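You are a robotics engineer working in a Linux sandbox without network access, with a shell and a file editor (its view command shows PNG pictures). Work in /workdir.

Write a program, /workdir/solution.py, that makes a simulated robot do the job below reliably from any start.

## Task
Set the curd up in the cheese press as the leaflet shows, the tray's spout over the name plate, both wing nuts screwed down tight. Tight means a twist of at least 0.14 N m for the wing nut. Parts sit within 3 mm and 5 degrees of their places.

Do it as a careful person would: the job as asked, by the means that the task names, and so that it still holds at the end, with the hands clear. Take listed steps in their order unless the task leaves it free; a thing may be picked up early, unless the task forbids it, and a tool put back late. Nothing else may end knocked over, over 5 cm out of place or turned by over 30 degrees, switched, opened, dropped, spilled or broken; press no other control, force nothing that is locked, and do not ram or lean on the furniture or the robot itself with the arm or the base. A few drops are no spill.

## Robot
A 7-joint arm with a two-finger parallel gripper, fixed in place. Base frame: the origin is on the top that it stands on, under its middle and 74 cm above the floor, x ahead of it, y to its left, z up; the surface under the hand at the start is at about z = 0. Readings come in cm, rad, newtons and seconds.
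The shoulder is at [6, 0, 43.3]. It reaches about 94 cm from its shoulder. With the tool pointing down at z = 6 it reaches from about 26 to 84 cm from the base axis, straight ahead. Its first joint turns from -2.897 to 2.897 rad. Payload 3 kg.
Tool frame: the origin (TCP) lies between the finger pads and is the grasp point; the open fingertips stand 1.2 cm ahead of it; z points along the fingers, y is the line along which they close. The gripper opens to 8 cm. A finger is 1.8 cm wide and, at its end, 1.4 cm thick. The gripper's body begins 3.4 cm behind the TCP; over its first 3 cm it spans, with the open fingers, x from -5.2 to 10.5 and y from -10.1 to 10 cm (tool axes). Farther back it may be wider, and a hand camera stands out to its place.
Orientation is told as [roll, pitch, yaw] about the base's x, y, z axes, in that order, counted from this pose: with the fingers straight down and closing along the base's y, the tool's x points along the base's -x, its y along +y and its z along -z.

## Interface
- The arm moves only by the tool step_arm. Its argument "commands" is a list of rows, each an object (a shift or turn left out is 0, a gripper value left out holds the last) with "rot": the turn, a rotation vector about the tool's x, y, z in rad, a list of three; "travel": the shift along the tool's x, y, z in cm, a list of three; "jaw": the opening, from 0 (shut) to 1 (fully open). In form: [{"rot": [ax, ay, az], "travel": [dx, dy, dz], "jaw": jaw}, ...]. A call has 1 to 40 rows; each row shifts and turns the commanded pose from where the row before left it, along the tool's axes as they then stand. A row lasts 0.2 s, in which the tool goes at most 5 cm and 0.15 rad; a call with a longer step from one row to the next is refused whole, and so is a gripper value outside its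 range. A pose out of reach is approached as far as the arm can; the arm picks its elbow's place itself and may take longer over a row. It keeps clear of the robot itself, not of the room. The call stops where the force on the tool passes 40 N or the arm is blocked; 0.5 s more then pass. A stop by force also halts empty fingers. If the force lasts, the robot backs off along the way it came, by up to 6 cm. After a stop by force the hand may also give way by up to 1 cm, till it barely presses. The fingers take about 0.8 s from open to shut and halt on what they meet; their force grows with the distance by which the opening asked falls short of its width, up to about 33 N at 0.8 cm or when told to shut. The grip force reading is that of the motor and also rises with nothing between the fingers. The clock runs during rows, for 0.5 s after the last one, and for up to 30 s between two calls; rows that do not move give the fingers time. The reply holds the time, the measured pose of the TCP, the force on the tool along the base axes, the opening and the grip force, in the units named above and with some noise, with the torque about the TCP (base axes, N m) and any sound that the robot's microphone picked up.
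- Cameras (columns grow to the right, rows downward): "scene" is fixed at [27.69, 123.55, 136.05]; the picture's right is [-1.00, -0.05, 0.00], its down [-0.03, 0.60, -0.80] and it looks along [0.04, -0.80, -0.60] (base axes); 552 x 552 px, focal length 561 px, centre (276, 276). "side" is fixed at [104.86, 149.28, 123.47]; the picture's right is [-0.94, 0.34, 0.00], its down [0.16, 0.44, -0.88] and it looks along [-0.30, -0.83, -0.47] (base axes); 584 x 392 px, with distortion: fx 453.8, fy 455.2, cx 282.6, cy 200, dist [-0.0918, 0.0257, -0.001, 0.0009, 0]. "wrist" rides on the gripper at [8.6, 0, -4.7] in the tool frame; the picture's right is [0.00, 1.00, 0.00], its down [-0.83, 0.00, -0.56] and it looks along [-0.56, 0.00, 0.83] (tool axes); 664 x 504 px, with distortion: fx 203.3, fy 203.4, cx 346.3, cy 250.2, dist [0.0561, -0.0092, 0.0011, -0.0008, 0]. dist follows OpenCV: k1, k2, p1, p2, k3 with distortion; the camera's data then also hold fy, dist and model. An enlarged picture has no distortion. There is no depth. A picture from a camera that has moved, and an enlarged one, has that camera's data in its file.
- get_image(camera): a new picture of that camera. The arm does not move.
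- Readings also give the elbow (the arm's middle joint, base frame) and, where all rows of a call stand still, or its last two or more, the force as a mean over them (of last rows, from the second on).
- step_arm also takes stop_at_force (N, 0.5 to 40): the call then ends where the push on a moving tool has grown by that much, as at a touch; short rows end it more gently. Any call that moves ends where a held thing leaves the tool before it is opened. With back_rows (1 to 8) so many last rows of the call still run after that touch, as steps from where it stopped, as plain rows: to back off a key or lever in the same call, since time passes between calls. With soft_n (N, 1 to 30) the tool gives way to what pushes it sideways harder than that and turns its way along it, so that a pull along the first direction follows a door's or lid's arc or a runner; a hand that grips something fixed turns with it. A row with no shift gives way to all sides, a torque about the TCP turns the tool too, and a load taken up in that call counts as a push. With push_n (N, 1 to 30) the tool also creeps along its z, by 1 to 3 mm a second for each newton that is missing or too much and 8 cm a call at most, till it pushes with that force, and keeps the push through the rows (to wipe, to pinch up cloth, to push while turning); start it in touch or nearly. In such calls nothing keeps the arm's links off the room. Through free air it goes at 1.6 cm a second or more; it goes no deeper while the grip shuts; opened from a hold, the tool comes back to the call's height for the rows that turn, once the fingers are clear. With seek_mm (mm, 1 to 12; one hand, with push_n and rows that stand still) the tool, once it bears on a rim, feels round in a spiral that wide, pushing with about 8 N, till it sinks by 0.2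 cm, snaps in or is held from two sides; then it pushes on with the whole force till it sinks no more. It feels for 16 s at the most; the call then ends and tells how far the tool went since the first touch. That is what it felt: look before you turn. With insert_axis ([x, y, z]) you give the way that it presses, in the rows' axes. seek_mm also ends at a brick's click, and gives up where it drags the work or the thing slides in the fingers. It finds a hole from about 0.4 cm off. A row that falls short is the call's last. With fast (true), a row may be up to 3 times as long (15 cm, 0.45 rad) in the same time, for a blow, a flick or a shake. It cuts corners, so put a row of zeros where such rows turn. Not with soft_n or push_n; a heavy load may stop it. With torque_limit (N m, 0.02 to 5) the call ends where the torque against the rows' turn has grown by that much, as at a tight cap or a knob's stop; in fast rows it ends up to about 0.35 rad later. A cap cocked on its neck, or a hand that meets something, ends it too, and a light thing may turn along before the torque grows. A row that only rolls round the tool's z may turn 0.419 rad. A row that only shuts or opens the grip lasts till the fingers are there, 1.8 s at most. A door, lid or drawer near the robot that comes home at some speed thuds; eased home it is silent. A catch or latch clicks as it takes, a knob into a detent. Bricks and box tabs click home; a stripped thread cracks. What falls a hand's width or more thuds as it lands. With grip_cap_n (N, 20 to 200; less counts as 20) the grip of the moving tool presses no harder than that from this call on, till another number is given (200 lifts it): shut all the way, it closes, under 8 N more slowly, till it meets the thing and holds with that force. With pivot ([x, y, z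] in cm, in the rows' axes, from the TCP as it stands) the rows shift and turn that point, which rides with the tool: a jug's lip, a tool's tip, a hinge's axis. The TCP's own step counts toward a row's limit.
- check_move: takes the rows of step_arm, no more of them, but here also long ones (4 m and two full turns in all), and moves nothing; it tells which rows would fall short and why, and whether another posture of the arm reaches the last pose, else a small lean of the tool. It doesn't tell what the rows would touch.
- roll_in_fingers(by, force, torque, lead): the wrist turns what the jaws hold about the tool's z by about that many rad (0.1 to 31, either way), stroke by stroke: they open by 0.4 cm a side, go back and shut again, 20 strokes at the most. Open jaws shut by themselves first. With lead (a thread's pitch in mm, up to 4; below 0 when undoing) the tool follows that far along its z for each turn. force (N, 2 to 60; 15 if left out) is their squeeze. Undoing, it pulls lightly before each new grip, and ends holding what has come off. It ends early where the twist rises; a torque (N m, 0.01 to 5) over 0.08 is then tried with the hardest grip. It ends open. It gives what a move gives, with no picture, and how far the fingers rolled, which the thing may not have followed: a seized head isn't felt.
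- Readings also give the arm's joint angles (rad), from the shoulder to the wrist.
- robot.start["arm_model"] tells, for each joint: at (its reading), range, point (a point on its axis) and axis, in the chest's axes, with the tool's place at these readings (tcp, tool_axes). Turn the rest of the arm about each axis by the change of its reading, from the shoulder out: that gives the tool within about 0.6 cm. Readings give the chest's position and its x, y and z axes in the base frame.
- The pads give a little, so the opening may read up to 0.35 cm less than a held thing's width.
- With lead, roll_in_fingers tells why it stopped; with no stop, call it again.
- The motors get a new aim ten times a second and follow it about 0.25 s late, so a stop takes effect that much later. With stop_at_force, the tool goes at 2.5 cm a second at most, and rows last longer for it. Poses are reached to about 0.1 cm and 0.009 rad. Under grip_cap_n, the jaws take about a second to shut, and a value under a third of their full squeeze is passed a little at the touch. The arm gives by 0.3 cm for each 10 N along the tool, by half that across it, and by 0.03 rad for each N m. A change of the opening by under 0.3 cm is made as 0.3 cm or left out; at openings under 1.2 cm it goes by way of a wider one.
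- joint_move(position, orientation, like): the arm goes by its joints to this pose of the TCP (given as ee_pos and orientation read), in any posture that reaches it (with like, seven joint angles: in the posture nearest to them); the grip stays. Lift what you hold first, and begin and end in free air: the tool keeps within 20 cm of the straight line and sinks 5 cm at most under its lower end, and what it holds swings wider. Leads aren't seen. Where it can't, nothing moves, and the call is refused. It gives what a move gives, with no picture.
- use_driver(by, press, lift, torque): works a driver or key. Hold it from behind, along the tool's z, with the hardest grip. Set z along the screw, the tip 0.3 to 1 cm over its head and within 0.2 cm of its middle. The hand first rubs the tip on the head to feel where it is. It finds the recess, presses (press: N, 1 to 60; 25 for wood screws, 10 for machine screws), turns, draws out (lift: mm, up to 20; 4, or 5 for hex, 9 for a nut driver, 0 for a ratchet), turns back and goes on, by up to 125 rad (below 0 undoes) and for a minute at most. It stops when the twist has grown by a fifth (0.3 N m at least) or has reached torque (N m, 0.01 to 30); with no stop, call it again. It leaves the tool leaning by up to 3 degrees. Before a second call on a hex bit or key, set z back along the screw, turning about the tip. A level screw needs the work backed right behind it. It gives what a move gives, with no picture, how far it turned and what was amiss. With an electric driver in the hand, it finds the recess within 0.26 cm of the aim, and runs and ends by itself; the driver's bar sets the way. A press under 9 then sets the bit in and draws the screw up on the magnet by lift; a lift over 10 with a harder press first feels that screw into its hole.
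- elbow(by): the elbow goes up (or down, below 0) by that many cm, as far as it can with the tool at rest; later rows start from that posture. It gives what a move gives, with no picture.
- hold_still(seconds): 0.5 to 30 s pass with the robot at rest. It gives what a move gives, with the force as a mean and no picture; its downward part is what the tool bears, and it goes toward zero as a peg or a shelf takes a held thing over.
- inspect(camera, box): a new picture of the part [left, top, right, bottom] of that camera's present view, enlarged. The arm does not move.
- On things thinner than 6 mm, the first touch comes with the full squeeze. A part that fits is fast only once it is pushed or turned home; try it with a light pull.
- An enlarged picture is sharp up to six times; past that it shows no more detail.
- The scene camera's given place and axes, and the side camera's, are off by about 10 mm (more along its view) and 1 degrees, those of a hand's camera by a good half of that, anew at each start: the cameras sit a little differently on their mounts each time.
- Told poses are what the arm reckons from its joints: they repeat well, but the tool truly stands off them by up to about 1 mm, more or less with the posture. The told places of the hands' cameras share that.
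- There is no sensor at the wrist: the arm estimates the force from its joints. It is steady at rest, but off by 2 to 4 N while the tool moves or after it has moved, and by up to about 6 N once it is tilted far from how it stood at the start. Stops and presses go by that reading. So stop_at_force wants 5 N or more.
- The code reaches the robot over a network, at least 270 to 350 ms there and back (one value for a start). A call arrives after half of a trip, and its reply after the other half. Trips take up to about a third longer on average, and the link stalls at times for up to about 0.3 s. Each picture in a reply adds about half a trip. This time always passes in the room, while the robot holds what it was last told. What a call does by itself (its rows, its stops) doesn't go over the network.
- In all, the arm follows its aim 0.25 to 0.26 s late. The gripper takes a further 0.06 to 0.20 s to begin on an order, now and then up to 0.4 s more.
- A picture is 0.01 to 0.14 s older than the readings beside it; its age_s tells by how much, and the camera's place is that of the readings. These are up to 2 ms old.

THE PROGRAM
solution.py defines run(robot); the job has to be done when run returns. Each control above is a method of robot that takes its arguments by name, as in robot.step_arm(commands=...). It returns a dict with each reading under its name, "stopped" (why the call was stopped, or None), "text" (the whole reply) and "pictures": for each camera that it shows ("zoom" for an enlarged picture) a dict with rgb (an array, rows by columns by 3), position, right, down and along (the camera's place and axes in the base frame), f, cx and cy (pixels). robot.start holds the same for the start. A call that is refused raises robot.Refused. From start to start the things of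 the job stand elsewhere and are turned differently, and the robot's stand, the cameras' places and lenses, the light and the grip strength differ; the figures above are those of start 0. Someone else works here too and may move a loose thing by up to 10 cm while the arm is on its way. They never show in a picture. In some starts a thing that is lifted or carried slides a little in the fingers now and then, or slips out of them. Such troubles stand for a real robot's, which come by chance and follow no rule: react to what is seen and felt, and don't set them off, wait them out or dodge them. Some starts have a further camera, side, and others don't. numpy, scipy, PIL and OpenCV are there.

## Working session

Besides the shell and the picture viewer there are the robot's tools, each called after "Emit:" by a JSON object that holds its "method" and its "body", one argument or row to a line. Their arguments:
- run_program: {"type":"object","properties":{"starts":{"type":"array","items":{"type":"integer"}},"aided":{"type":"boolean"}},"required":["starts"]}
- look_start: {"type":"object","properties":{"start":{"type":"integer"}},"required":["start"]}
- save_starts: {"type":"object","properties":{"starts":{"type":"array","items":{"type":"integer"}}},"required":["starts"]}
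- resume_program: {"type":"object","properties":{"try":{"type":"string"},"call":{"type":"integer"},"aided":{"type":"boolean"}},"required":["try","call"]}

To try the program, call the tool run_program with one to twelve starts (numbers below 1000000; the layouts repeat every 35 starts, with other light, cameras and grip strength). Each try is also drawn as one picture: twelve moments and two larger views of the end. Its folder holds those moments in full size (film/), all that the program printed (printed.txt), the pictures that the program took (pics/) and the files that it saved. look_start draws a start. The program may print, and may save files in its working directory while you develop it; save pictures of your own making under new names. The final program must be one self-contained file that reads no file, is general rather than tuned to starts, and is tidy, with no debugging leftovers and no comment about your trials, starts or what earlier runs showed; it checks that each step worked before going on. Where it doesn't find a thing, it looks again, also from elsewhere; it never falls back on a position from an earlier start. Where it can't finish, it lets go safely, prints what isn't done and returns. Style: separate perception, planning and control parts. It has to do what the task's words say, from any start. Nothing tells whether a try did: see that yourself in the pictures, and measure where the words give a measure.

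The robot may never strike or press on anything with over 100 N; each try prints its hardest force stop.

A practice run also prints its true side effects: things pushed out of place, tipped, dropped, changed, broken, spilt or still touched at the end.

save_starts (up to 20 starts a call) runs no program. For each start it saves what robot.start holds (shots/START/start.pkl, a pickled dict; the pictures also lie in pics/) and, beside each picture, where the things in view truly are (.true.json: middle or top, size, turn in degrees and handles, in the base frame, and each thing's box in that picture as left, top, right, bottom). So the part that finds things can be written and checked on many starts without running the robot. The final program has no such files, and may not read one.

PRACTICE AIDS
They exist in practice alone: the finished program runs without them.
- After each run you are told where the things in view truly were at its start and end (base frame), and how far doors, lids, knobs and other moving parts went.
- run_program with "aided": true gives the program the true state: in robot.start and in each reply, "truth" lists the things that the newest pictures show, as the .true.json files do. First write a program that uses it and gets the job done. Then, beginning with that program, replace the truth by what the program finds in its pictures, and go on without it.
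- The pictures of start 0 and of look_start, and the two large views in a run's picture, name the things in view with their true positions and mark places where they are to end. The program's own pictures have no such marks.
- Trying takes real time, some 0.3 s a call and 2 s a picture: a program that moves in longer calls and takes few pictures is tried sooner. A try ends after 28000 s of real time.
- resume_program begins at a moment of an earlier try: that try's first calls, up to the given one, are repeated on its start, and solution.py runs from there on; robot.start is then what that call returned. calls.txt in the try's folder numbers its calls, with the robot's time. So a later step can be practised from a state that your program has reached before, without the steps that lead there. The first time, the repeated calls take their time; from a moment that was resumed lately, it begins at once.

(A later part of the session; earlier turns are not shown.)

```bash
cd /workdir && cat src/b_z_kinds.py src/c_view.py
```

```text
def attitudes(*sets):
    """Rotations from sets of (headings, over how many degrees, tilt about x)."""
    return np.vstack([yaws(count, whole * DEG) @ turn(X * tilt * DEG)
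                      for count, whole, tilt in sets])


@dataclasses.dataclass(eq=False)
class Grip:
    """A way to hold a part: the tool's pose on it, the width held and a cost to rank it by.

    A final grip will do for setting the part into the press; others only for laying it anew.
    The fingers come to the part wider open than it is by a margin.
    """
    tool: Pose
    width: float
    cost: float
    final: bool
    margin: float = 1.3

    @property
    def opening(self):
        return min(self.width + self.margin, FULL_OPENING)

    @property
    def release(self):
        return min(self.width + 1.0, FULL_OPENING)


def grips(point, heading, width, tilts, depths, cost=0.0, final=True, roll=0, margin=1.3):
    """Grips that have a point of the part between the pads, depths ahead of the TCP."""
    return [Grip(Pose(np.array(point) - depth * R[:, 2], R), width,
                 cost + 0.5 * (tilt * DEG) ** 2 + 1.2 * (depth - 0.3) ** 2, final, margin)
            for tilt in tilts for depth in depths
            for R in [tool_axes(heading * DEG, tilt * DEG) @ turn(X * roll * DEG)]]


@dataclasses.dataclass(eq=False)
class Kind:
    """What is known of a sort of part.

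    colours: (mean, spread) of log red over green, log blue over green and log brightness,
        all against the grey board.
    attitudes: how it lies as a rule.
    seat: the height of its underside in the finished press.
    entry: the height at which its guide begins.
    proud: how far over its seat a touch may stop it, once it is in its guide.
    seeks_below: up to how far over its seat it may be pressed to feel for the way in.
    circles: radii by which it shows where its colour does not.
    turns: how many times a turn about its axis gives the same shape; 0 if it is round.
    reversible: its two ends are alike.
    usual_lean: how far (degrees) from upright it is likely to be found.
    settles: the lean (degrees) at which it may be let go on the board.
    drop: how far over its seat it may be let go.
    soft: it takes no hard grip.
    tumbles: it may come to rest leaning on an edge in any way.
    stands_out: a wide patch of its colour is something else, such as a cloth.
    """
    name: str
    shape: Shape
    colours: list
    attitudes: np.ndarray
    grips: list
    seat: float
    entry: float
    proud: float = 0.6
    seeks_below: float = np.inf
    circles: tuple = ()
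    turns: int = 0
    reversible: bool = True
    usual_lean: float = 135.0
    settles: float = 0.0
    drop: float = 0.0
    soft: bool = False
    tumbles: bool = False
    stands_out: bool = False

    def odd_attitudes(self):
        """Rotations spread over all the ways in which it may lean on an edge."""
        tilts = range(15, 90 if self.reversible else 180, 25)
        leaning = attitudes(*[(4 + int(11 * np.sin(tilt * DEG)), 360, tilt) for tilt in tilts])
        spins = yaws(7, np.pi) if self.turns == 2 else yaws(1)
        return (leaning[:, None] @ spins).reshape(-1, 3, 3)


class Part(Body):
    def __init__(self, kind, pose):
        super().__init__(kind.shape, pose)
        self.kind = kind


UPRIGHT, LYING = (1, 360, 0), (16, 180, 90)
LEANING = (UPRIGHT, (8, 360, 11), (12, 360, 22))
ALL_TILTS = range(-90, 91, 15)
STEEL = ((0.03, 0.03, 0.1), (0.09, 0.09, 0.7))
YELLOW = [((0.2, -0.8, 0.1), (0.13, 0.3, 0.7))]
GREEN = [((-0.27, -0.14, 0.0), (0.11, 0.12, 0.6))]
PAPER = [((0.05, -0.03, 0.65), (0.06, 0.07, 0.35))]


def tray_grips():
    wall = 4.86
    places = [(x, wall, 0) for x in (0, -2.4, 2.4)] + [(x, -wall, 0) for x in (-2.6, 2.6)]
    places += [(s * wall, y, 90) for s in SIDES for y in (0, -3.2, 3.2)]
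    return [grip for x, y, heading in places for flip in (0, 180)
            for grip in grips((x, y, 1.5), heading + flip, 0.27, (-20, -10, 0, 10, 20),
                              (0.55, 0.75), 0.1 * min(abs(x), abs(y)))]


def crossbar_grips():
    found = []
    for x, margin in itertools.product((0, 1.5, 3, -1.5, -3), (1.3, 0.7)):
        found += grips((x, 0, 0.8), 0, 2.4, (-10, 0, 10, 20), (0.4, 0.65, 0.9),
                       0.1 * x ** 2 + 1.3 - margin, margin=margin)
    for x, side, margin in itertools.product((2, 4, 6, POST_X), SIDES, (1.3, 0.7)):
        found += grips((side * x, 0, 0.8), 0, 2.8 if x == POST_X else 2.4, (-45, -25, 0, 30, 45),
                       (0.45, 0.7, 0.9), 0.07 * x ** 2 + 1.3 - margin, False, margin=margin)
    for x, roll in itertools.product((0, 2, -2), (-24, -12, 12, 24)):
        found += grips((x, 0, 0.7), 0, 2.65, (0,), (0.5, 0.7, 0.9), abs(roll) / 30, False, roll)
    # Beside the board's edge, one fingertip stays over the board and one goes down to the table.
    for x, side, roll in itertools.product((0, 3, -3, 5.5, -5.5), SIDES, (11.5, 13)):
        found += grips((x, 0, 0.09 + 3.0 * np.sin(roll * DEG)), 0, 2.45, (0,), (FINGERTIP_Z,),
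                       0.07 * x ** 2 + roll / 6, False, side * roll, 0.7)
    return found


def washer_grips():
    """From above; where that is cramped, slanted or with a corner of each fingertip."""
    found = grips((0, 0, 0.25), 0, 2.4, (-10, 0, 10), (0.45, 0.65, 0.85, 1.05))
    for side, tilt, aside in itertools.product(SIDES, (5, 10, 14, 17, 20, 25, 30, 45), (-0.6, 0, 0.6)):
        R = tool_axes(0, side * tilt * DEG)
        level = 0.08 + (0.65 + aside) * np.sin(tilt * DEG)
        if level < 0.3:
            tool = Pose(level * Z - R @ (side * aside, 0, FINGERTIP_Z), R)
            found += [Grip(tool, 2.4, 2.3 - margin + abs(aside) + tilt / 30 + 4 * level, False, margin)
                      for margin in (1.3, 0.7)]
    return found


def wing_nut_grips():
    by_wings = [grip for skew in (0, -7, 7)
                for grip in grips((0, 0, 1.55), 90 + skew, 4.2, range(-165, 166, 5),
                                  (0.25, 0.45, 0.65), abs(skew) / 30, final=False)]
    end_to_end = [grip for spin in range(-30, 31, 10) for side in SIDES
                  for grip in grips((0, 0, 0.8), spin, 1.6, (0,), (0.52, 0.65, 0.8),
                                    (spin / 30) ** 2, False, side * 90, 1.7)]
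    return grips((0, 0, 0.7), 0, 1.65, (-10, 0, 10), (0.7, 0.85)) + by_wings + end_to_end


TRAY_KIND = Kind(
    "tray", TRAY, [STEEL], attitudes((72, 360, 0)), tray_grips(),
    seat=3.7, entry=4.11, proud=0.35, circles=(3.8, 4.2), turns=1, reversible=False)
CURD_KIND = Kind(
    "curd", CURD, [((0.06, -0.12, 0.7), (0.05, 0.06, 0.3))], attitudes(*LEANING, LYING),
    grips((0, 0, 3.0), 0, 5.8, ALL_TILTS, (0.3,))
    + grips((0, 0, 3.6), 0, 5.8, ALL_TILTS, (0.3,), 0.8),
    seat=4.1, entry=4.4, proud=0.7, seeks_below=0.0, usual_lean=40, settles=15, soft=True)
MOULD_KIND = Kind(
    "mould", MOULD, [((0.05, -0.01, 0.5), (0.07, 0.06, 0.35))], attitudes(*LEANING, LYING),
    grips((0, 0, 5.0), 0, 7.39, ALL_TILTS, (0.3,))
    + grips((0, 0, 5.7), 0, 7.39, ALL_TILTS, (0.3,), 0.2),
    seat=4.1, entry=8.9, proud=0.25, seeks_below=1.0, usual_lean=40, settles=15)
FOLLOWER_KIND = Kind(
    "follower", FOLLOWER, [((0.27, -0.31, 0.12), (0.07, 0.08, 0.3))],
    attitudes(*LEANING, (16, 360, 137)),
    grips((0, 0, 2.1), 0, 1.6, range(-30, 31, 10), (0.4, 0.6, 0.8))
    + grips((0, 0, 0.55), 0, 6.16, range(-180, 180, 15), (0.0, 0.6), 0.5, final=False),
    seat=8.9, entry=10.7, reversible=False, usual_lean=40, settles=60, drop=0.5, tumbles=True)
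BLOCK_KIND = Kind(
    "block", BLOCK, [((0.27, -0.14, -0.5), (0.07, 0.08, 0.3))], attitudes(*LEANING, LYING),
    grips((0, 0, 1.9), 0, 3.79, ALL_TILTS, (0.3, 0.6))
    + grips((0, 0, 1.4), 0, 3.79, ALL_TILTS, (0.3,), 0.1),
    seat=9.9, entry=12.1, settles=20, drop=1.0, tumbles=True)
CROSSBAR_KIND = Kind(
    "crossbar", CROSSBAR,
    [((-0.27, -0.12, -0.1), (0.1, 0.08, 0.4)), ((-0.06, -0.02, 0.55), (0.05, 0.06, 0.25))],
    attitudes((60, 180, 0), (120, 360, 28)), crossbar_grips(),
    seat=12.7, entry=POST_TOP, seeks_below=4.0, turns=2, settles=20)
SPRING_KIND = Kind(
    "spring", SPRING, [((0.95, -0.17, -0.6), (0.3, 0.15, 0.6))], attitudes(UPRIGHT, LYING),
    grips((0, 0, 1.9), 0, 1.6, ALL_TILTS, (0.3, 0.55, 0.75))
    + grips((0, 0, 1.4), 0, 1.6, ALL_TILTS, (0.3, 0.55, 0.75), 0.1),
    seat=14.1, entry=POST_TOP, settles=12, drop=1.0, tumbles=True)
WASHER_KIND = Kind(
    "washer", WASHER, [STEEL], attitudes(UPRIGHT), washer_grips(),
    seat=16.9, entry=POST_TOP, circles=(0.5, 1.2), usual_lean=20, drop=0.5, tumbles=True)
NUT_KIND = Kind(
    "wing nut", WING_NUT, [((0.28, -0.85, -0.35), (0.1, 0.22, 0.6))],
    attitudes((12, 180, 0), (12, 180, 180), (24, 360, 90), (24, 360, 65), (24, 360, 115)),
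    wing_nut_grips(),
    seat=POST_TOP - 0.2, entry=POST_TOP, proud=0.45, turns=2, reversible=False, settles=24,
    tumbles=True, stands_out=True)

Step = collections.namedtuple("Step", "kind side")
LEAFLET_STEPS = (
    [Step(kind, 0) for kind in (TRAY_KIND, CURD_KIND, MOULD_KIND, FOLLOWER_KIND, BLOCK_KIND,
                                CROSSBAR_KIND)]
    + [Step(kind, side) for kind in (SPRING_KIND, WASHER_KIND, NUT_KIND) for side in SIDES])
NUT_STEPS = LEAFLET_STEPS[-2:]

# ======================================================================================
# Perception: pictures, and shapes fitted to their edges
# ======================================================================================

CAMERA_IN_TOOL = Pose([8.57, 0.0, -4.63], turn(Y * -34.2 * DEG) @ turn(Z * 90 * DEG))


class View:
    """A picture of the hand's camera without distortion, and where that camera stood."""

    def __init__(self, picture, tcp, opening, mount=CAMERA_IN_TOOL):
        self.f = np.array([picture["f"], picture.get("fy", picture["f"])], float)
        self.centre = np.array([picture["cx"], picture["cy"]], float) - 0.5
        self.rgb = np.ascontiguousarray(picture["rgb"])
        if "dist" in picture:
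            lens = np.array([[self.f[0], 0, self.centre[0]], [0, self.f[1], self.centre[1]],
                             [0, 0, 1]])
            self.rgb = cv2.undistort(self.rgb, lens, np.array(picture["dist"], float))
        self.size = np.array(self.rgb.shape[1::-1])
        u, _, vt = np.linalg.svd(np.array([picture[k] for k in ("right", "down", "along")]).T)
        self.tool = Pose(tcp, u @ vt @ CAMERA_IN_TOOL.R.T)
        self.eye = self.tool @ mount
        self.screens = [Body(hand_shape(round(opening, 1)), self.tool)]
        self.grey = np.zeros(3)

    def project(self, points):
        q = self.eye.local(points)
        return self.centre + self.f * q[..., :2] / np.maximum(q[..., 2:], 1e-3)

    def ray(self, pixels):
        q = (np.asarray(pixels, float) - self.centre) / self.f
        return unit(np.concatenate([q, np.ones_like(q[..., :1])], -1) @ self.eye.R.T)

    def on_level(self, pixels, z):
        ray = self.ray(pixels)
        return self.eye.p + ray * ((z - self.eye.p[2]) / np.minimum(ray[..., 2], -1e-3))[..., None]

    def inside(self, pixels, border=3):
        return ((pixels >= border) & (pixels <= self.size - 1 - border)).all(-1)

    def shows(self, points, screens=()):
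        """Which of the points lie in the picture with nothing in front of them."""
        shown = self.inside(self.project(points))
        for screen in [*self.screens, *screens]:
            if shown.any():
                shown[shown] = ~screen.hides(points[shown], self.eye.p)
        return shown

    def pixels_per_cm(self, point):
        return self.f[0] / max(self.eye.local(point)[2], 1.0)

    @functools.lru_cache(maxsize=8)
    def logs(self, sigma):
        """The logarithms of red, green and blue, blurred."""
        return cv2.log(cv2.GaussianBlur(self.rgb.astype(np.float32), (0, 0), sigma) + 10.0)

    def grid(self, step):
        return np.dstack(np.meshgrid(*[np.arange(0.0, n, step) for n in self.size]))

    def balance(self, board, screens, otherwise):
        """Takes the colour of the grey board as neutral."""
        points = self.on_level(self.grid(14).reshape(-1, 2), BOARD_TOP)
        points = points[board.distance(points - 0.3 * Z) < -0.25]
        points = points[self.shows(points, screens)]
        self.grey = otherwise
        if len(points) > 80:
            self.grey = np.median(sample(self.logs(1.0), self.project(points)[None])[0], axis=0)

    def tint(self, colours, pixels):
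        """How like the colours the picture is at some pixels, from 0 to 1."""
        logs = sample(self.logs(1.0), pixels) - self.grey
        features = logs @ np.array([[1, 0, 1 / 3], [-1, -1, 1 / 3], [0, 1, 1 / 3]])
        return np.max([np.exp(-0.5 * (((features - mean) / spread) ** 2).sum(-1))
                       for mean, spread in colours], axis=0).astype(np.float32)

    @functools.lru_cache(maxsize=8)
    def coil_outline(self, sigma, radius):
        """What is red, with gaps up to twice the radius filled in."""
        logs = self.logs(1.0)
        clear = (logs[..., 0] - logs[..., 1] < 0.5) | (logs[..., 0] + logs[..., 2] < 2 * logs[..., 1] + 0.2)
        clear = cv2.medianBlur(clear.astype(np.uint8), 3)
        near = cv2.distanceTransform(clear, cv2.DIST_L2, cv2.DIST_MASK_PRECISE) <= radius
        filled = cv2.distanceTransform(near.astype(np.uint8), cv2.DIST_L2,
                                       cv2.DIST_MASK_PRECISE) > radius
        return cv2.GaussianBlur(0.7 * filled.astype(np.float32), (0, 0), sigma)

    def strips(self, body, pixels, sigma):
        """The picture at some pixels, with colour boosted against light and shade."""
        sigma = max(1.0, round(sigma * 2) / 2)
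        if body.shape.coil:
            radius = 3 * round(self.pixels_per_cm(body.middle) / 4)
            return np.dstack([sample(self.coil_outline(sigma, radius), pixels)] * 3)
        logs = sample(self.logs(sigma), pixels)
        return 1.6 * logs - logs.mean(-1, keepdims=True)


def sample(image, pixels):
    pixels = np.asarray(pixels, np.float32)
    return cv2.remap(image, pixels[..., 0], pixels[..., 1], cv2.INTER_LINEAR,
                     borderMode=cv2.BORDER_REPLICATE)


def nearest_edges(view, body, pixels, normals, span):
    """Seeks an edge within span pixels along each normal: (offset, trust from 0 to 1)."""
    pitch = max(0.7, span / 8)
    sigma, aside = max(1.0, 0.8 * pitch), max(2.0, 1.3 * pitch)
    count = int(np.ceil(span / pitch)) + 2
    offsets = pitch * np.arange(-count, count + 1)
    across = pixels[:, None] + offsets[None, :, None] * normals[:, None]
    along = (normals[:, ::-1] * (-1, 1))[:, None] * aside
    strips = [view.strips(body, across + k * along, sigma) for k in (-1, 0, 1)]
    profile = sum(strips) / 3
    slope = np.linalg.norm(profile[:, 2:] - profile[:, :-2], axis=-1) * sigma / pitch
    skew = np.linalg.norm(strips[2] - strips[0], axis=-1)[:, 2:-2] * sigma / aside
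    left, mid, right = slope[:, :-2], slope[:, 1:-1], slope[:, 2:]
    offsets = offsets[2:-2]
    trust = mid ** 2 / (mid ** 2 + 0.035 ** 2) / (1 + (skew / (0.45 * mid + 1e-6)) ** 4)
    trust *= (mid >= left) & (mid > right)
    best = (trust * mid ** 0.3 * np.exp(-0.5 * (offsets / (0.7 * span)) ** 2)).argmax(1)
    pick = np.arange(len(pixels)), best
    bend = np.minimum(left[pick] - 2 * mid[pick] + right[pick], -1e-9)
    fine = np.clip(0.5 * (left[pick] - right[pick]) / bend, -0.5, 0.5)
    return offsets[best] + pitch * fine, trust[pick]


class Match:
    """A body's edge points, paired with the edges found within span (cm) of them in a view."""

    def __init__(self, view, body, span, screens=()):
        (points,), tangents, (seen,) = body.shape.edges(body.pose.local([view.eye.p]))
        points, tangents = points[seen], tangents[seen]
        pixels = view.project(body.pose(points))
        ahead = view.project(body.pose(points + 0.01 * tangents)) - pixels
        self.view, self.scale = view, view.pixels_per_cm(body.middle)
        seen = np.zeros(len(points), bool)
        cells = (pixels / (0.8 * body.shape.step * self.scale)).round() @ (1, 1e4)
        seen[np.unique(cells, return_index=True)[1]] = True
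        seen &= np.linalg.norm(ahead, axis=1) > 0.002 * self.scale
        self.facing = seen.sum()
        seen &= view.shows(body.pose(points), screens)
        self.points, self.normals = points[seen], unit(ahead[seen])[:, ::-1] * (-1, 1)
        self.span = max(2.0, max(span, body.shape.play) * self.scale)
        self.offset = self.trust = np.zeros(0)
        if seen.any():
            self.offset, self.trust = nearest_edges(view, body, pixels[seen], self.normals,
                                                    self.span)
        self.targets = pixels[seen] + self.offset[:, None] * self.normals

    def equations(self, pose, middle):
        """Normal equations for the twist about middle that brings the points to their edges."""
        view, world = self.view, pose(self.points)
        q = view.eye.local(world)
        miss = ((view.project(world) - self.targets) * self.normals).sum(1)
        g = self.normals * view.f / q[:, 2:]
        g = np.c_[g, -(g * q[:, :2]).sum(1) / q[:, 2]] @ view.eye.R.T
        J = np.c_[g, np.cross(world - middle, g)]
        spread = max(0.6, self.span / 3)
        weight = self.trust / (1 + (miss / spread) ** 2) ** 2 / spread ** 2 * min(1, 40 / len(q))
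        return J.T @ (weight[:, None] * J), J.T @ (weight * miss)


def slack(across, up, tilt, yaw):
    """How far a fit may be expected to move a body: cm, cm, degrees, degrees."""
    return slack_along(np.eye(3), (across, across, up), (tilt, tilt, yaw))


def slack_along(axes, shifts, turns):
    """The same along and about any three axes, as the stiffness that holds a fit back."""
    frame = np.kron(np.eye(2), axes)
    return frame @ np.diag(np.r_[shifts, np.multiply(turns, DEG)] ** -2.0) @ frame.T


def fit(body, views, spans, leeway, screens=(), about=None):
    """The body moved till its edges lie on those that the views show.

    The leeway holds for turns about its middle, or about a given place.
    """
    pivot = Pose(body.shape.middle if about is None else body.pose.local(about))
    anchor = pose = body.pose @ pivot
    for span in spans:
        matches = [Match(view, body.placed(pose @ pivot.inv()), span, screens) for view in views]
        for _ in range(3):
            H, b = leeway, leeway @ pose.twist_from(anchor)
            for match in matches:
                if len(match.points) > 3:
                    h, g = match.equations(pose @ pivot.inv(), pose.p)
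                    H, b = H + h, b + g
            pose = pose.nudged(-np.linalg.solve(H, b))
    return body.placed(pose @ pivot.inv())


def support(body, views, screens=(), least_shown=0.7, give=0.0):
    """The share of the body's visible edges that the views bear out.

    It counts against the body if less than least_shown of its edges are visible at all.
    With give, the body may first slide about that far to suit each view.
    """
    bodies = [fit(body, [view], narrowing(give), slack(give, 0.01, 0.1, 0.3), screens)
              if give else body for view in views]
    matches = [Match(view, body, 0.08, screens) for view, body in zip(views, bodies)]
    found = sum((m.trust * np.exp(-0.5 * (m.offset / (0.5 * m.span)) ** 2)).sum() for m in matches)
    return found / max(sum(len(m.trust) for m in matches),
                       least_shown * np.mean([m.facing for m in matches]), 10)


def narrowing(span):
    """Spans for a fit that begins with edges up to span away."""
    return [s for s in span * 0.55 ** np.arange(8) if s > 0.06] + [0.05, 0.05]
```

```bash
cd /workdir && cat src/d_search.py
```

```text
# ======================================================================================
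# Perception: finding things
# ======================================================================================

SLIDE, DIRECTIONS = 12, 8
SURE = 0.4
HALO = yaws(24)[:, 0]


def grain(shape):
    """The step, in cm, by which a shape's outline is slid over a picture."""
    return float(np.clip(0.07 * shape.reach, 0.12, 0.5))


def edge_maps(patch):
    """How clearly each cell of a patch shows an edge across each of several directions."""
    gx, gy = (cv2.Sobel(patch, -1, 1 - k, k) / 4 for k in (0, 1))
    xx, xy, yy = ((a * b).sum(-1) for a, b in ((gx, gx), (gx, gy), (gy, gy)))
    a = (np.arange(DIRECTIONS, dtype=np.float32) * np.pi / DIRECTIONS)[:, None, None]
    across = np.sqrt(np.abs(xx * np.cos(a) ** 2 + xy * np.sin(2 * a) + yy * np.sin(a) ** 2))
    pure = np.maximum(across - 1.3 * np.roll(across, DIRECTIONS // 2, axis=0), 0)
    return np.array([cv2.GaussianBlur(p / (p + 0.08), (0, 0), 0.6) for p in pure])


def slide_outline(view, shape, rotations, middle, colours=None):
    """Slides a shape in each rotation over the picture round middle.

    Gives each rotation's best score, and the pixel at which the shape's middle then lies.
    """
    step = grain(shape) * view.pixels_per_cm(middle)
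    half = int(2 * shape.reach / grain(shape)) + SLIDE
    size, centre = 2 * half + 1, view.project(middle)
    grid = centre + step * (np.dstack(np.meshgrid(np.arange(size), np.arange(size))) - half)
    body = Body(shape, Pose(middle - shape.middle))
    maps = edge_maps(view.strips(body, grid, 0.55 * step)) * view.inside(grid)
    slides = np.array(list(itertools.product(range(-SLIDE, SLIDE + 1), repeat=2)))

    def cells(points):
        pixels = view.project((points - shape.middle) @ rotations.transpose(0, 2, 1) + middle)
        index = np.clip(np.round((pixels - centre) / step), SLIDE - half, half - SLIDE) + half
        return pixels, (index @ (1, size)).astype(np.int32)

    every = max(1, (len(shape.points) + len(shape.walls)) // 130)
    points, tangents, seen = shape.edges((view.eye.p - middle) @ rotations + shape.middle, every)
    pixels, index = cells(points)
    ahead = cells(points + 0.01 * tangents)[0] - pixels
    direction = np.round(np.arctan2(ahead[..., 0], -ahead[..., 1]) / np.pi * DIRECTIONS)
    index += (direction % DIRECTIONS).astype(np.int32) * size ** 2
    shifts = (slides @ (1, size)).astype(np.int32)
    scores = np.array([maps.take(i[s, None] + shifts).mean(0) for i, s in zip(index, seen)])
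    if colours:
        patch = view.tint(colours, grid)
        scores *= [0.3 + patch.take(i[:, None] + shifts).mean(0) for i in cells(shape.filling)[1]]
    return scores.max(1), centre + step * slides[scores.argmax(1)]


def peaks(image, radius, least):
    """The pixels (column, row) that top an image within radius, highest first."""
    size = 2 * int(radius) + 1
    tops = (image > least) & (image >= cv2.dilate(image, np.ones((size, size))))
    rows, columns = np.nonzero(tops)
    return np.c_[columns, rows][np.argsort(-image[rows, columns])]


def best(finds):
    """The first in rank of some (score, body) pairs."""
    return max(finds, key=lambda find: find[0], default=(0.0, None))


def refit(body, views, spans, leeway, screens=(), least_shown=0.7):
    """The best of several fits, one from each span, as (support, body)."""
    bodies = [fit(body, views, narrowing(span), leeway, screens) for span in spans]
    return best((support(b, views, screens, least_shown), b) for b in bodies)


def camera_mount(views, reach):
    """(support, pose): where the camera truly sits on the hand, from a view of each open finger.

    It is sought up to reach from where the views have it, and further along its line of sight.
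    """
    tool, eye = views[0].tool, views[0].eye
    both = list(dict.fromkeys(views))

    def from_start(shift):
        H, b = np.eye(3) * 1e-3, np.zeros(3)
        for side, view in zip(SIDES, views):
            finger = open_fingers_shape([side])
            middle = tool(finger.middle)
            ray = view.ray(slide_outline(view, finger, tool.R[None], middle + shift)[1][0])
            across = np.eye(3) - np.outer(ray, ray)
            H, b = H + across, b + across @ (eye.p - middle)
        fingers = Body(open_fingers_shape(SIDES), tool.shifted(np.linalg.solve(H, b)))
        fingers = fit(fingers, both, [0.2, 0.12, 0.07, 0.04, 0.025, 0.02], slack(1, 1, 1, 1))
        return support(fingers, both), fingers.pose.inv() @ eye

    for view in views:
        view.screens = []
    return best(from_start(eye.R @ shift * reach)
                for shift in itertools.product((-1, 0, 1), (-1, 0, 1), (-1.5, 0, 1.5)))


def press_candidates(view):
    """Places where something green and large enough for the bed may lie on the table."""
    logs = view.logs(1.5)
    green = np.minimum(logs[..., 1] - logs[..., 0], logs[..., 1] - logs[..., 2] + 0.05) > 0.1
    grid = np.dstack(np.meshgrid(*[np.arange(-110.0, 111)] * 2, [BED_TOP]))
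    top = sample(green.astype(np.float32), view.project(grid))
    top *= view.shows(grid.reshape(-1, 3)).reshape(top.shape)
    score = cv2.GaussianBlur(top, (0, 0), 4.5) - cv2.GaussianBlur(top, (0, 0), 13)
    places = [grid[row, column] for column, row in peaks(score, 8, 0.2)]
    return [p for p in places if np.linalg.norm(p[:2]) < 90]


def press_near(view, place, screens=()):
    """(support, body) for the press near a place, whichever way round it stands."""
    middle, rotations = np.r_[place[:2], PRESS.middle[2]], yaws(45, np.pi)
    scores, pixels = slide_outline(view, PRESS, rotations, middle)
    starts = [Pose(view.on_level(pixels[k], middle[2]) - PRESS.middle, rotations[k])
              for k in np.argsort(-scores)[:2]]
    return best(refit(Body(PRESS, pose), [view], (1.2, 0.7), slack(2, 0.05, 0.1, 5), screens)
                for pose in starts)


def press_again(press, views, screens):
    """(support, body) for the press, sought all round its last pose if that fits badly."""
    leeway = slack(1, 0.05, 0.1, 3)
    found = refit(press, views, (0.8, 0.4, 0.15), leeway, screens, 0.4)
    for reach in (2.0, 1.0, 0.5):
        if found[0] < 1.5 * SURE:
            starts = [found[1].placed(found[1].pose.shifted(reach * R[0])) for R in yaws(8)]
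            found = best([found] + [refit(start, views, (0.6 * reach,), leeway, screens, 0.4)
                                    for start in starts])
    return found


def name_plate_sides(press, view):
    """How yellow the strip is along each long side of the bed, the -y side first."""
    strip = np.mgrid[-2.5:2.6:0.25, 6.4:7.0:0.05, 1.8:3.4:0.2].reshape(3, -1).T
    shares = []
    for side in SIDES:
        points = press.pose(strip * (1, side, 1))
        shares.append(view.tint(YELLOW, view.project(points)[None]).mean()
                      * view.shows(points, [press]).mean())
    return np.array(shares)


def find_leaflets(board, overview, views):
    """The leaflet that faces the board from a long side, in a list; empty if none is seen."""
    u, v = np.mgrid[-19:20:5.4, 0.06:1:0.17].reshape(2, -1)
    face = np.c_[u, 9.6 * v, 26.5 * v]
    beside = np.vstack([face[:6] - 4 * X, face[-6:] + 4 * X, face[::6] * X - 2 * Y])
    feet = np.mgrid[-50:51:1.5, 14:36:1.5, 0:1].reshape(3, -1).T
    paper = cv2.GaussianBlur(overview.tint(PAPER, overview.grid(1)), (0, 0), 2)
    guesses = []
    for side, askew in itertools.product(yaws(2), range(-12, 13, 4)):
        places = board.pose(feet @ side.T)
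        R = board.pose.R @ side @ turn(Z * askew * DEG)
        inner, outer = (sample(paper, overview.project(places[:, None] + p @ R.T)).mean(1)
                        for p in (face, beside))
        k = np.argmax(inner - outer)
        guesses.append((inner[k] - outer[k], Pose(places[k], R)))
    guesses.sort(key=lambda guess: -guess[0])
    score, leaflet = best(refit(Body(LEAFLET, pose), [overview, *views], (3.0,),
                                slack(3, 0.1, 0.3, 5)) for _, pose in guesses[:4])
    return [leaflet] if max(score, guesses[0][0]) > 0.3 else []


def cloth_heights(relief, views, screens):
    """A generous mound wherever the views agree on a broad patch of yellow or green."""
    every = 4
    cells = np.moveaxis(np.indices(np.array(relief.heights.shape) // every), 0, -1) * every
    places = relief.places(cells + every / 2, 1.5)
    seen, coloured = np.zeros((2, *places.shape[:2]))
    for view in views:
        shown = view.shows(places.reshape(-1, 3), screens).reshape(seen.shape)
        seen += shown
        coloured += shown * (view.tint(YELLOW + GREEN, view.project(places)) > 0.15)
    patch = (coloured > 0.7 * seen).astype(np.uint8)
    for operation, size in ((cv2.MORPH_CLOSE, 3), (cv2.MORPH_OPEN, 17), (cv2.MORPH_DILATE, 3)):
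        disc = cv2.getStructuringElement(cv2.MORPH_ELLIPSE, (size, size))
        patch = cv2.morphologyEx(patch, operation, disc)
    inward = cv2.distanceTransform(patch, cv2.DIST_L2, 3) * every * relief.CELL
    return cv2.resize(np.minimum(2.0 * inward, 11), relief.heights.shape[::-1])


def circle_votes(view, kind, pixels, cell):
    """How clearly the circles of a kind show round each of a grid of pixels."""
    step = np.linalg.norm(np.median(np.diff(pixels, axis=0), axis=(0, 1)))
    maps = edge_maps(view.strips(Part(kind, Pose()), pixels, 0.5 * step))
    votes = 1.0
    for radius in kind.circles:
        ring = 0.0
        for k in range(2 * DIRECTIONS):
            a = k * np.pi / DIRECTIONS
            shift = np.round(radius / cell * np.array([np.sin(a), np.cos(a)])).astype(int)
            ring += np.roll(maps[k % DIRECTIONS], -shift, (0, 1)) / (2 * DIRECTIONS)
        votes = votes * ring
    return votes ** (1 / len(kind.circles))


def sightings(kind, view, scene):
    """(strength, place) for the spots in a view that look most like a part of this kind."""
    size = min(kind.shape.reach, 1.5 if kind is CROSSBAR_KIND else 3.0)
    cell = max(0.13, max(kind.circles) / 16 if kind.circles else size / 7)
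    rim = view.on_level(np.array([(0, 0), (0, 1), (1, 0), (1, 1)]) * view.size, 2.0)[:, :2]
    low, high = view.eye.p[:2] + np.clip([rim.min(0), rim.max(0)] - view.eye.p[:2], -50, 50)
    pixels = view.project(np.dstack(np.meshgrid(np.arange(low[0], high[0], cell),
                                                np.arange(low[1], high[1], cell), [2.0])))
    tint = view.tint(kind.colours, pixels) * view.inside(pixels)
    inner, outer = (cv2.GaussianBlur(tint, (0, 0), share * size / cell) for share in (0.5, 1.3))
    strength = inner - outer
    if kind.circles:
        strength = circle_votes(view, kind, pixels, cell) * np.minimum(3 * inner, 1)
    found = []
    for column, row in peaks(strength.astype(np.float32), size / cell, 0.04)[:25]:
        pixel = pixels[row, column]
        place = scene.ground.landing(view.eye.p, view.ray(pixel), min(kind.shape.middle[2], 1.0))
        seated = any(np.linalg.norm(np.cross(view.ray(pixel), part.middle - view.eye.p)) < size
                     for part in scene.stack if part.kind is kind)
        if not seated and scene.may_hold_part(place) and view.shows(place[None], scene.fixtures)[0]:
            level = scene.ground.under(place) + kind.shape.middle[2]
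            found.append((strength[row, column], view.on_level(pixel, level)))
    return found[:4]


def likeness(part, views, screens, least_shown=0.7, give=0.0):
    """How well the views bear out both the edges and the colour of a part."""
    kind = part.kind

    def tints(points_for):
        shown = [(view, points_for(view)) for view in views]
        shown = [(view, points[view.shows(points, screens)]) for view, points in shown]
        return [view.tint(kind.colours, view.project(points)[None]).mean()
                for view, points in shown if len(points) > 5] or [0.0]

    score = support(part, views, screens, least_shown, give)
    score *= min(1.0, 0.2 + 2.5 * max(tints(lambda view: part.pose(kind.shape.filling))))
    if kind.stands_out:
        halo = tints(lambda view: part.middle + (kind.shape.reach + 0.4) * HALO @ view.eye.R.T)
        score *= max(0.5, 1 - 3 * np.mean(halo))
    rise = abs(part.pose.axis[2]) if kind.reversible else part.pose.axis[2]
    return score * (0.75 if rise < np.cos(kind.usual_lean * DEG) else 1.0)


def resting(kind, rotation, view, pixel, middle, ground):
    """The part, turned so, that lies on the ground near middle and shows at a pixel."""
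    corners = (kind.shape.corners - kind.shape.middle) @ rotation.T
    for _ in range(2):
        level = (ground.under(middle + 0.85 * corners) - corners[:, 2]).max()
        middle = view.on_level(pixel, np.clip(level, middle[2] - 1.5, middle[2] + 1.5))
    return Part(kind, Pose(middle - rotation @ kind.shape.middle, rotation))


def laid_flat(part, ground):
    """The part set exactly upright or on its side on level ground, if it nearly lies so."""
    axis = part.pose.axis
    flat = unit(axis * (1, 1, 0)) if abs(axis[2]) < 0.5 else np.sign(axis[2]) * Z
    if angle(axis, flat) > 16 * DEG:
        return None
    part = part.turned(swing(axis, flat))
    low = part.corners[part.corners[:, 2] < part.corners[:, 2].min() + 0.3]
    levels = ground.under(low.mean(0) + 0.5 * (low - low.mean(0)))
    sink = part.corners[:, 2].min() - levels.max()
    if abs(sink) > 0.7 or np.mean(levels > levels.max() - 0.2) < 0.45:
        return None
    return part.placed(part.pose.shifted(-sink * Z))


def sharpened(part, views, ground, screens, span):
    """(likeness, part) after a fit; lying flat is taken where it fits about as well."""
    part = fit(part, views, narrowing(span), slack(1, 0.3, 10, 10), screens)
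    score, flat = likeness(part, views, screens), laid_flat(part, ground)
    if flat:
        tilt = 0.1 if abs(flat.pose.axis[2]) > 0.5 else 1.0
        flat = fit(flat, views, narrowing(0.6 * span), slack(1, 0.02, tilt, 10), screens)
        flat_score = likeness(flat, views, screens, give=0.15 * (len(views) > 1))
        if flat_score > 0.9 * score:
            return max(score, flat_score), flat
    return score, part


def by_its_spout(tray, views, screens):
    """(support, tray), turned by quarters till its spout lies where the views show one."""
    turned = [tray.placed(tray.pose @ Pose(R=R)) for R in yaws(4)]
    return best((support(Body(SPOUT, t.pose), views, screens, give=0.12), t) for t in turned)


def locate(kind, place, views, ground, screens, thorough=False):
    """(likeness, part) for the part of this kind that fits best near a place."""
    def margin(view):
        return min(*view.project(place), *view.size - view.project(place))

    def fits_from(view, middle, rotations=kind.attitudes, count=3):
        scores, pixels = slide_outline(view, kind.shape, rotations, middle, kind.colours)
        level = rotations[:, 2, 2] > 0.999
        return fits([resting(kind, rotations[k], view, pixels[k], middle, ground)
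                     for k in {*np.argsort(-scores)[:count], np.argmax(scores * level)}])

    def fits(starts):
        return [sharpened(part, views, ground, screens, 2 * grain(kind.shape)) for part in starts]

    def doubtful(below):
        return 0.35 * SURE < best(found)[0] < below * SURE

    views = sorted((v for v in views if v.shows(place[None], screens)[0]), key=margin)[:-3:-1]
    found = fits_from(views[0], place) if views else []
    if doubtful(np.inf if thorough else 1.4):
        found += fits_from(views[-1], best(found)[1].middle)
    for view in views:
        if kind.tumbles and doubtful(1.7 if thorough else 1.0):
            found += fits_from(view, best(found)[1].middle, kind.odd_attitudes, 6)
    if doubtful(np.inf) and kind is TRAY_KIND:
        return best(fits([by_its_spout(best(found)[1], views, screens)[1]]))
    if doubtful(np.inf) and thorough:
        found += fits([best(found)[1].turned(turn(R[0] * 10 * DEG)) for R in yaws(4)])
    return best(found)


def find_parts(kind, count, views, scene, taken):
    """Up to count parts of a kind, the likeliest first, away from the bodies taken."""
    def apart(place, bodies):
        return all(body.distance(place) > 0.3 and np.linalg.norm(body.middle - place) > 1.5
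                   for body in bodies)

    spots = sorted((spot for view in views for spot in sightings(kind, view, scene)),
                   key=lambda spot: -spot[0])
    found, tried = [], []
    for _, place in spots:
        sure = [part for score, part in found if score > 1.3 * SURE]
        if len(sure) >= count or len(tried) > count + 7:
            break
        if apart(place, taken + sure) and all(np.linalg.norm((place - p)[:2]) > 5 * grain(kind.shape)
                                              for p in tried):
            tried.append(place)
            score, part = locate(kind, place, views, scene.ground, scene.screens)
            if score > 0.6 * SURE and scene.may_hold_part(part.middle):
                piled = any(np.linalg.norm((part.middle - body.middle)[:2]) < 0.5 * body.shape.reach
                            for body in taken if body.shape is not CROSSBAR)
                found.append((score * scene.trust_in(part) * (0.5 if piled else 1), part))
    parts = []
    for _, part in sorted(found, key=lambda find: -find[0]):
        if apart(part.middle, taken + parts):
            parts.append(part)
    return parts[:count]


def in_hand(expected, view):
    """(support, part) for a held part, which may have slid or swung between the pads.

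    One picture does not tell how far off a coil is, so only a plain change counts for it.
    """
    axes, pads, coil = view.tool.R, view.tool(PAD_MIDDLE), expected.shape.coil
    leeway = (slack_along(axes, (0.001, 0.001, 0.1), (0.05, 4, 0.05)) if coil
              else slack_along(axes, (0.15, 0.04, 0.1), (1.5, 4, 1.5)))

    def from_start(drop, swung, span):
        pose = Pose(pads - drop * Z, turn(axes[:, 1] * swung * DEG)) @ expected.pose.shifted(-pads)
        part = fit(expected.placed(pose), [view], narrowing(span), leeway, about=pads)
        return support(part, [view], least_shown=0.3), part

    score, part = best(from_start(0, 0, span) for span in (0.35, 0.15))
    if score < 0.6:
        drops = np.arange(0, max(1.3, expected.shape.middle[2]) + 0.1, 0.43)
        other = best(from_start(drop, swung, 0.4)
                     for drop in drops for swung in (0, -12, 12, -28, 28))
        if other[0] > 1.15 * score:
            score, part = other
    if coil and np.linalg.norm(part.corners - expected.corners, axis=1).max() < 0.25:
        return score, expected
    return score, part


class Scene:
    """What is known to stand where. Seated parts are kept in the press's axes."""

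    def __init__(self, press):
        self.press, self.board = press, Body(BOARD, press.pose)
        self.stand, self.leaflets = Body(ROBOT_STAND, Pose()), []
        self.cloth = Relief(press.pose)
        self.loose, self.seated, self.false_leads = [], {}, []
        self.update()

    def update(self):
        """Builds the reliefs anew: of what parts may lie on, and of that with the leaflet."""
        self.ground = Relief(self.board.pose).with_bodies([self.board, self.press, *self.stack])
        self.standing = self.ground.with_bodies(self.leaflets)

    @property
    def stack(self):
        return [Part(step.kind, self.press.pose @ pose) for step, pose in self.seated.items()]

    @property
    def fixtures(self):
        return [self.stand, *self.leaflets]

    @property
    def screens(self):
        return [self.press, *self.fixtures, *self.stack]

    def others(self, part):
        """The loose parts but for the one that lies where this part does."""
        return [p for p in self.loose
                if p.kind is not part.kind or np.linalg.norm(p.middle - part.middle) > 1.5]

    def everything(self):
        return self.standing.with_bodies([self.stand, *self.loose], self.cloth.heights)

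    def may_hold_part(self, place):
        return bool((np.abs(self.board.pose.local(place)[:2]) < (56, 42)).all() and place[2] < 20
                    and self.standing.under(place) < self.ground.under(place) + 2
                    and self.cloth.under(place) < 5)

    def trust_in(self, part):
        """Lessened beside a cloth, and for each time that a closer look found no such part."""
        doubts = sum(lead.kind is part.kind and np.linalg.norm(lead.middle - part.middle) < 2
                     for lead in self.false_leads)
        return 0.5 ** doubts * (0.65 if self.cloth.under(around(part.middle, 3)).any() else 1)

    def note_seated(self, step, part):
        pose = Pose(part.pose.p, swing(part.pose.axis, Z) @ part.pose.R)
        self.seated[step] = self.press.pose.inv() @ pose
        if step.kind is not NUT_KIND:
            self.seated[step].p[2] = step.kind.seat
        self.loose = self.others(part)
        self.update()

    def note_surroundings(self, overview, views):
        if views:
            self.board = refit(self.board, views, (1.0, 0.3), slack(0.5, 0.02, 0.05, 1))[1]
        self.leaflets = find_leaflets(self.board, overview, views) or self.leaflets
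        self.cloth = Relief(self.board.pose)
        self.cloth.heights[:] = cloth_heights(self.cloth, [overview, *views], self.screens)
        self.update()

    def note_loose_parts(self, views):
        wanted = collections.Counter(s.kind for s in LEAFLET_STEPS if s not in self.seated)
        self.loose = []
        for kind, count in wanted.items():
            self.loose += find_parts(kind, count, views, self, self.loose + self.stack)
```

```bash
cd /workdir && ls runs/045_start78; tail -30 runs/045_start78/log.txt | cut -c1-200
```

```text
calls.txt
film
film.png
log.txt
pics
printed.txt
solution.py
start.pkl
[72|0] 143.1:6.05/0.1 z4.59 time: 143.1
ee_pos: [32.61, 69.68, 4.59]
orientation: [0.002, 0.005, 2.992]
contact_force: [0.2, -0.1, -0.8]
mean force: [-0.16, -0.32, -0.1]
ft_torque: [0.0, -0.15, -0.03]
width: 6.05
gripper_force: 0.1
joint angles: [1.152, 1.229, 0.082, 1.115, -0.117, 0.801, -1.731]
elbow: [18.62, 29.97, 46.1]
chest position: [-0.0, 0.0, 43.3]
chest axes: [[1.0, 0.0, 0.0], [0.0, 1.0, 0.0], [0.0, 0.0, 1.0]]
fingers rolled: -0.209
strokes: 1
[72|0] 144.5:6.05/0.1 z4.59 145.9:6.05/0.0 z4.59 147.2:6.05/0.1 z4.59 148.6:6.05/0.1 z4.59 150.0:6.05/0.1 z4.59
[72|0] 151.7:6.05/0.1 z6.56
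[72|0] 153.6:6.05/0.0 z6.55 154.9:6.05/0.0 z6.55 156.2:6.05/0.1 z6.55
[72|0] The press is set up, and both wing nuts are tight.
[72|0] END cpu 1
```

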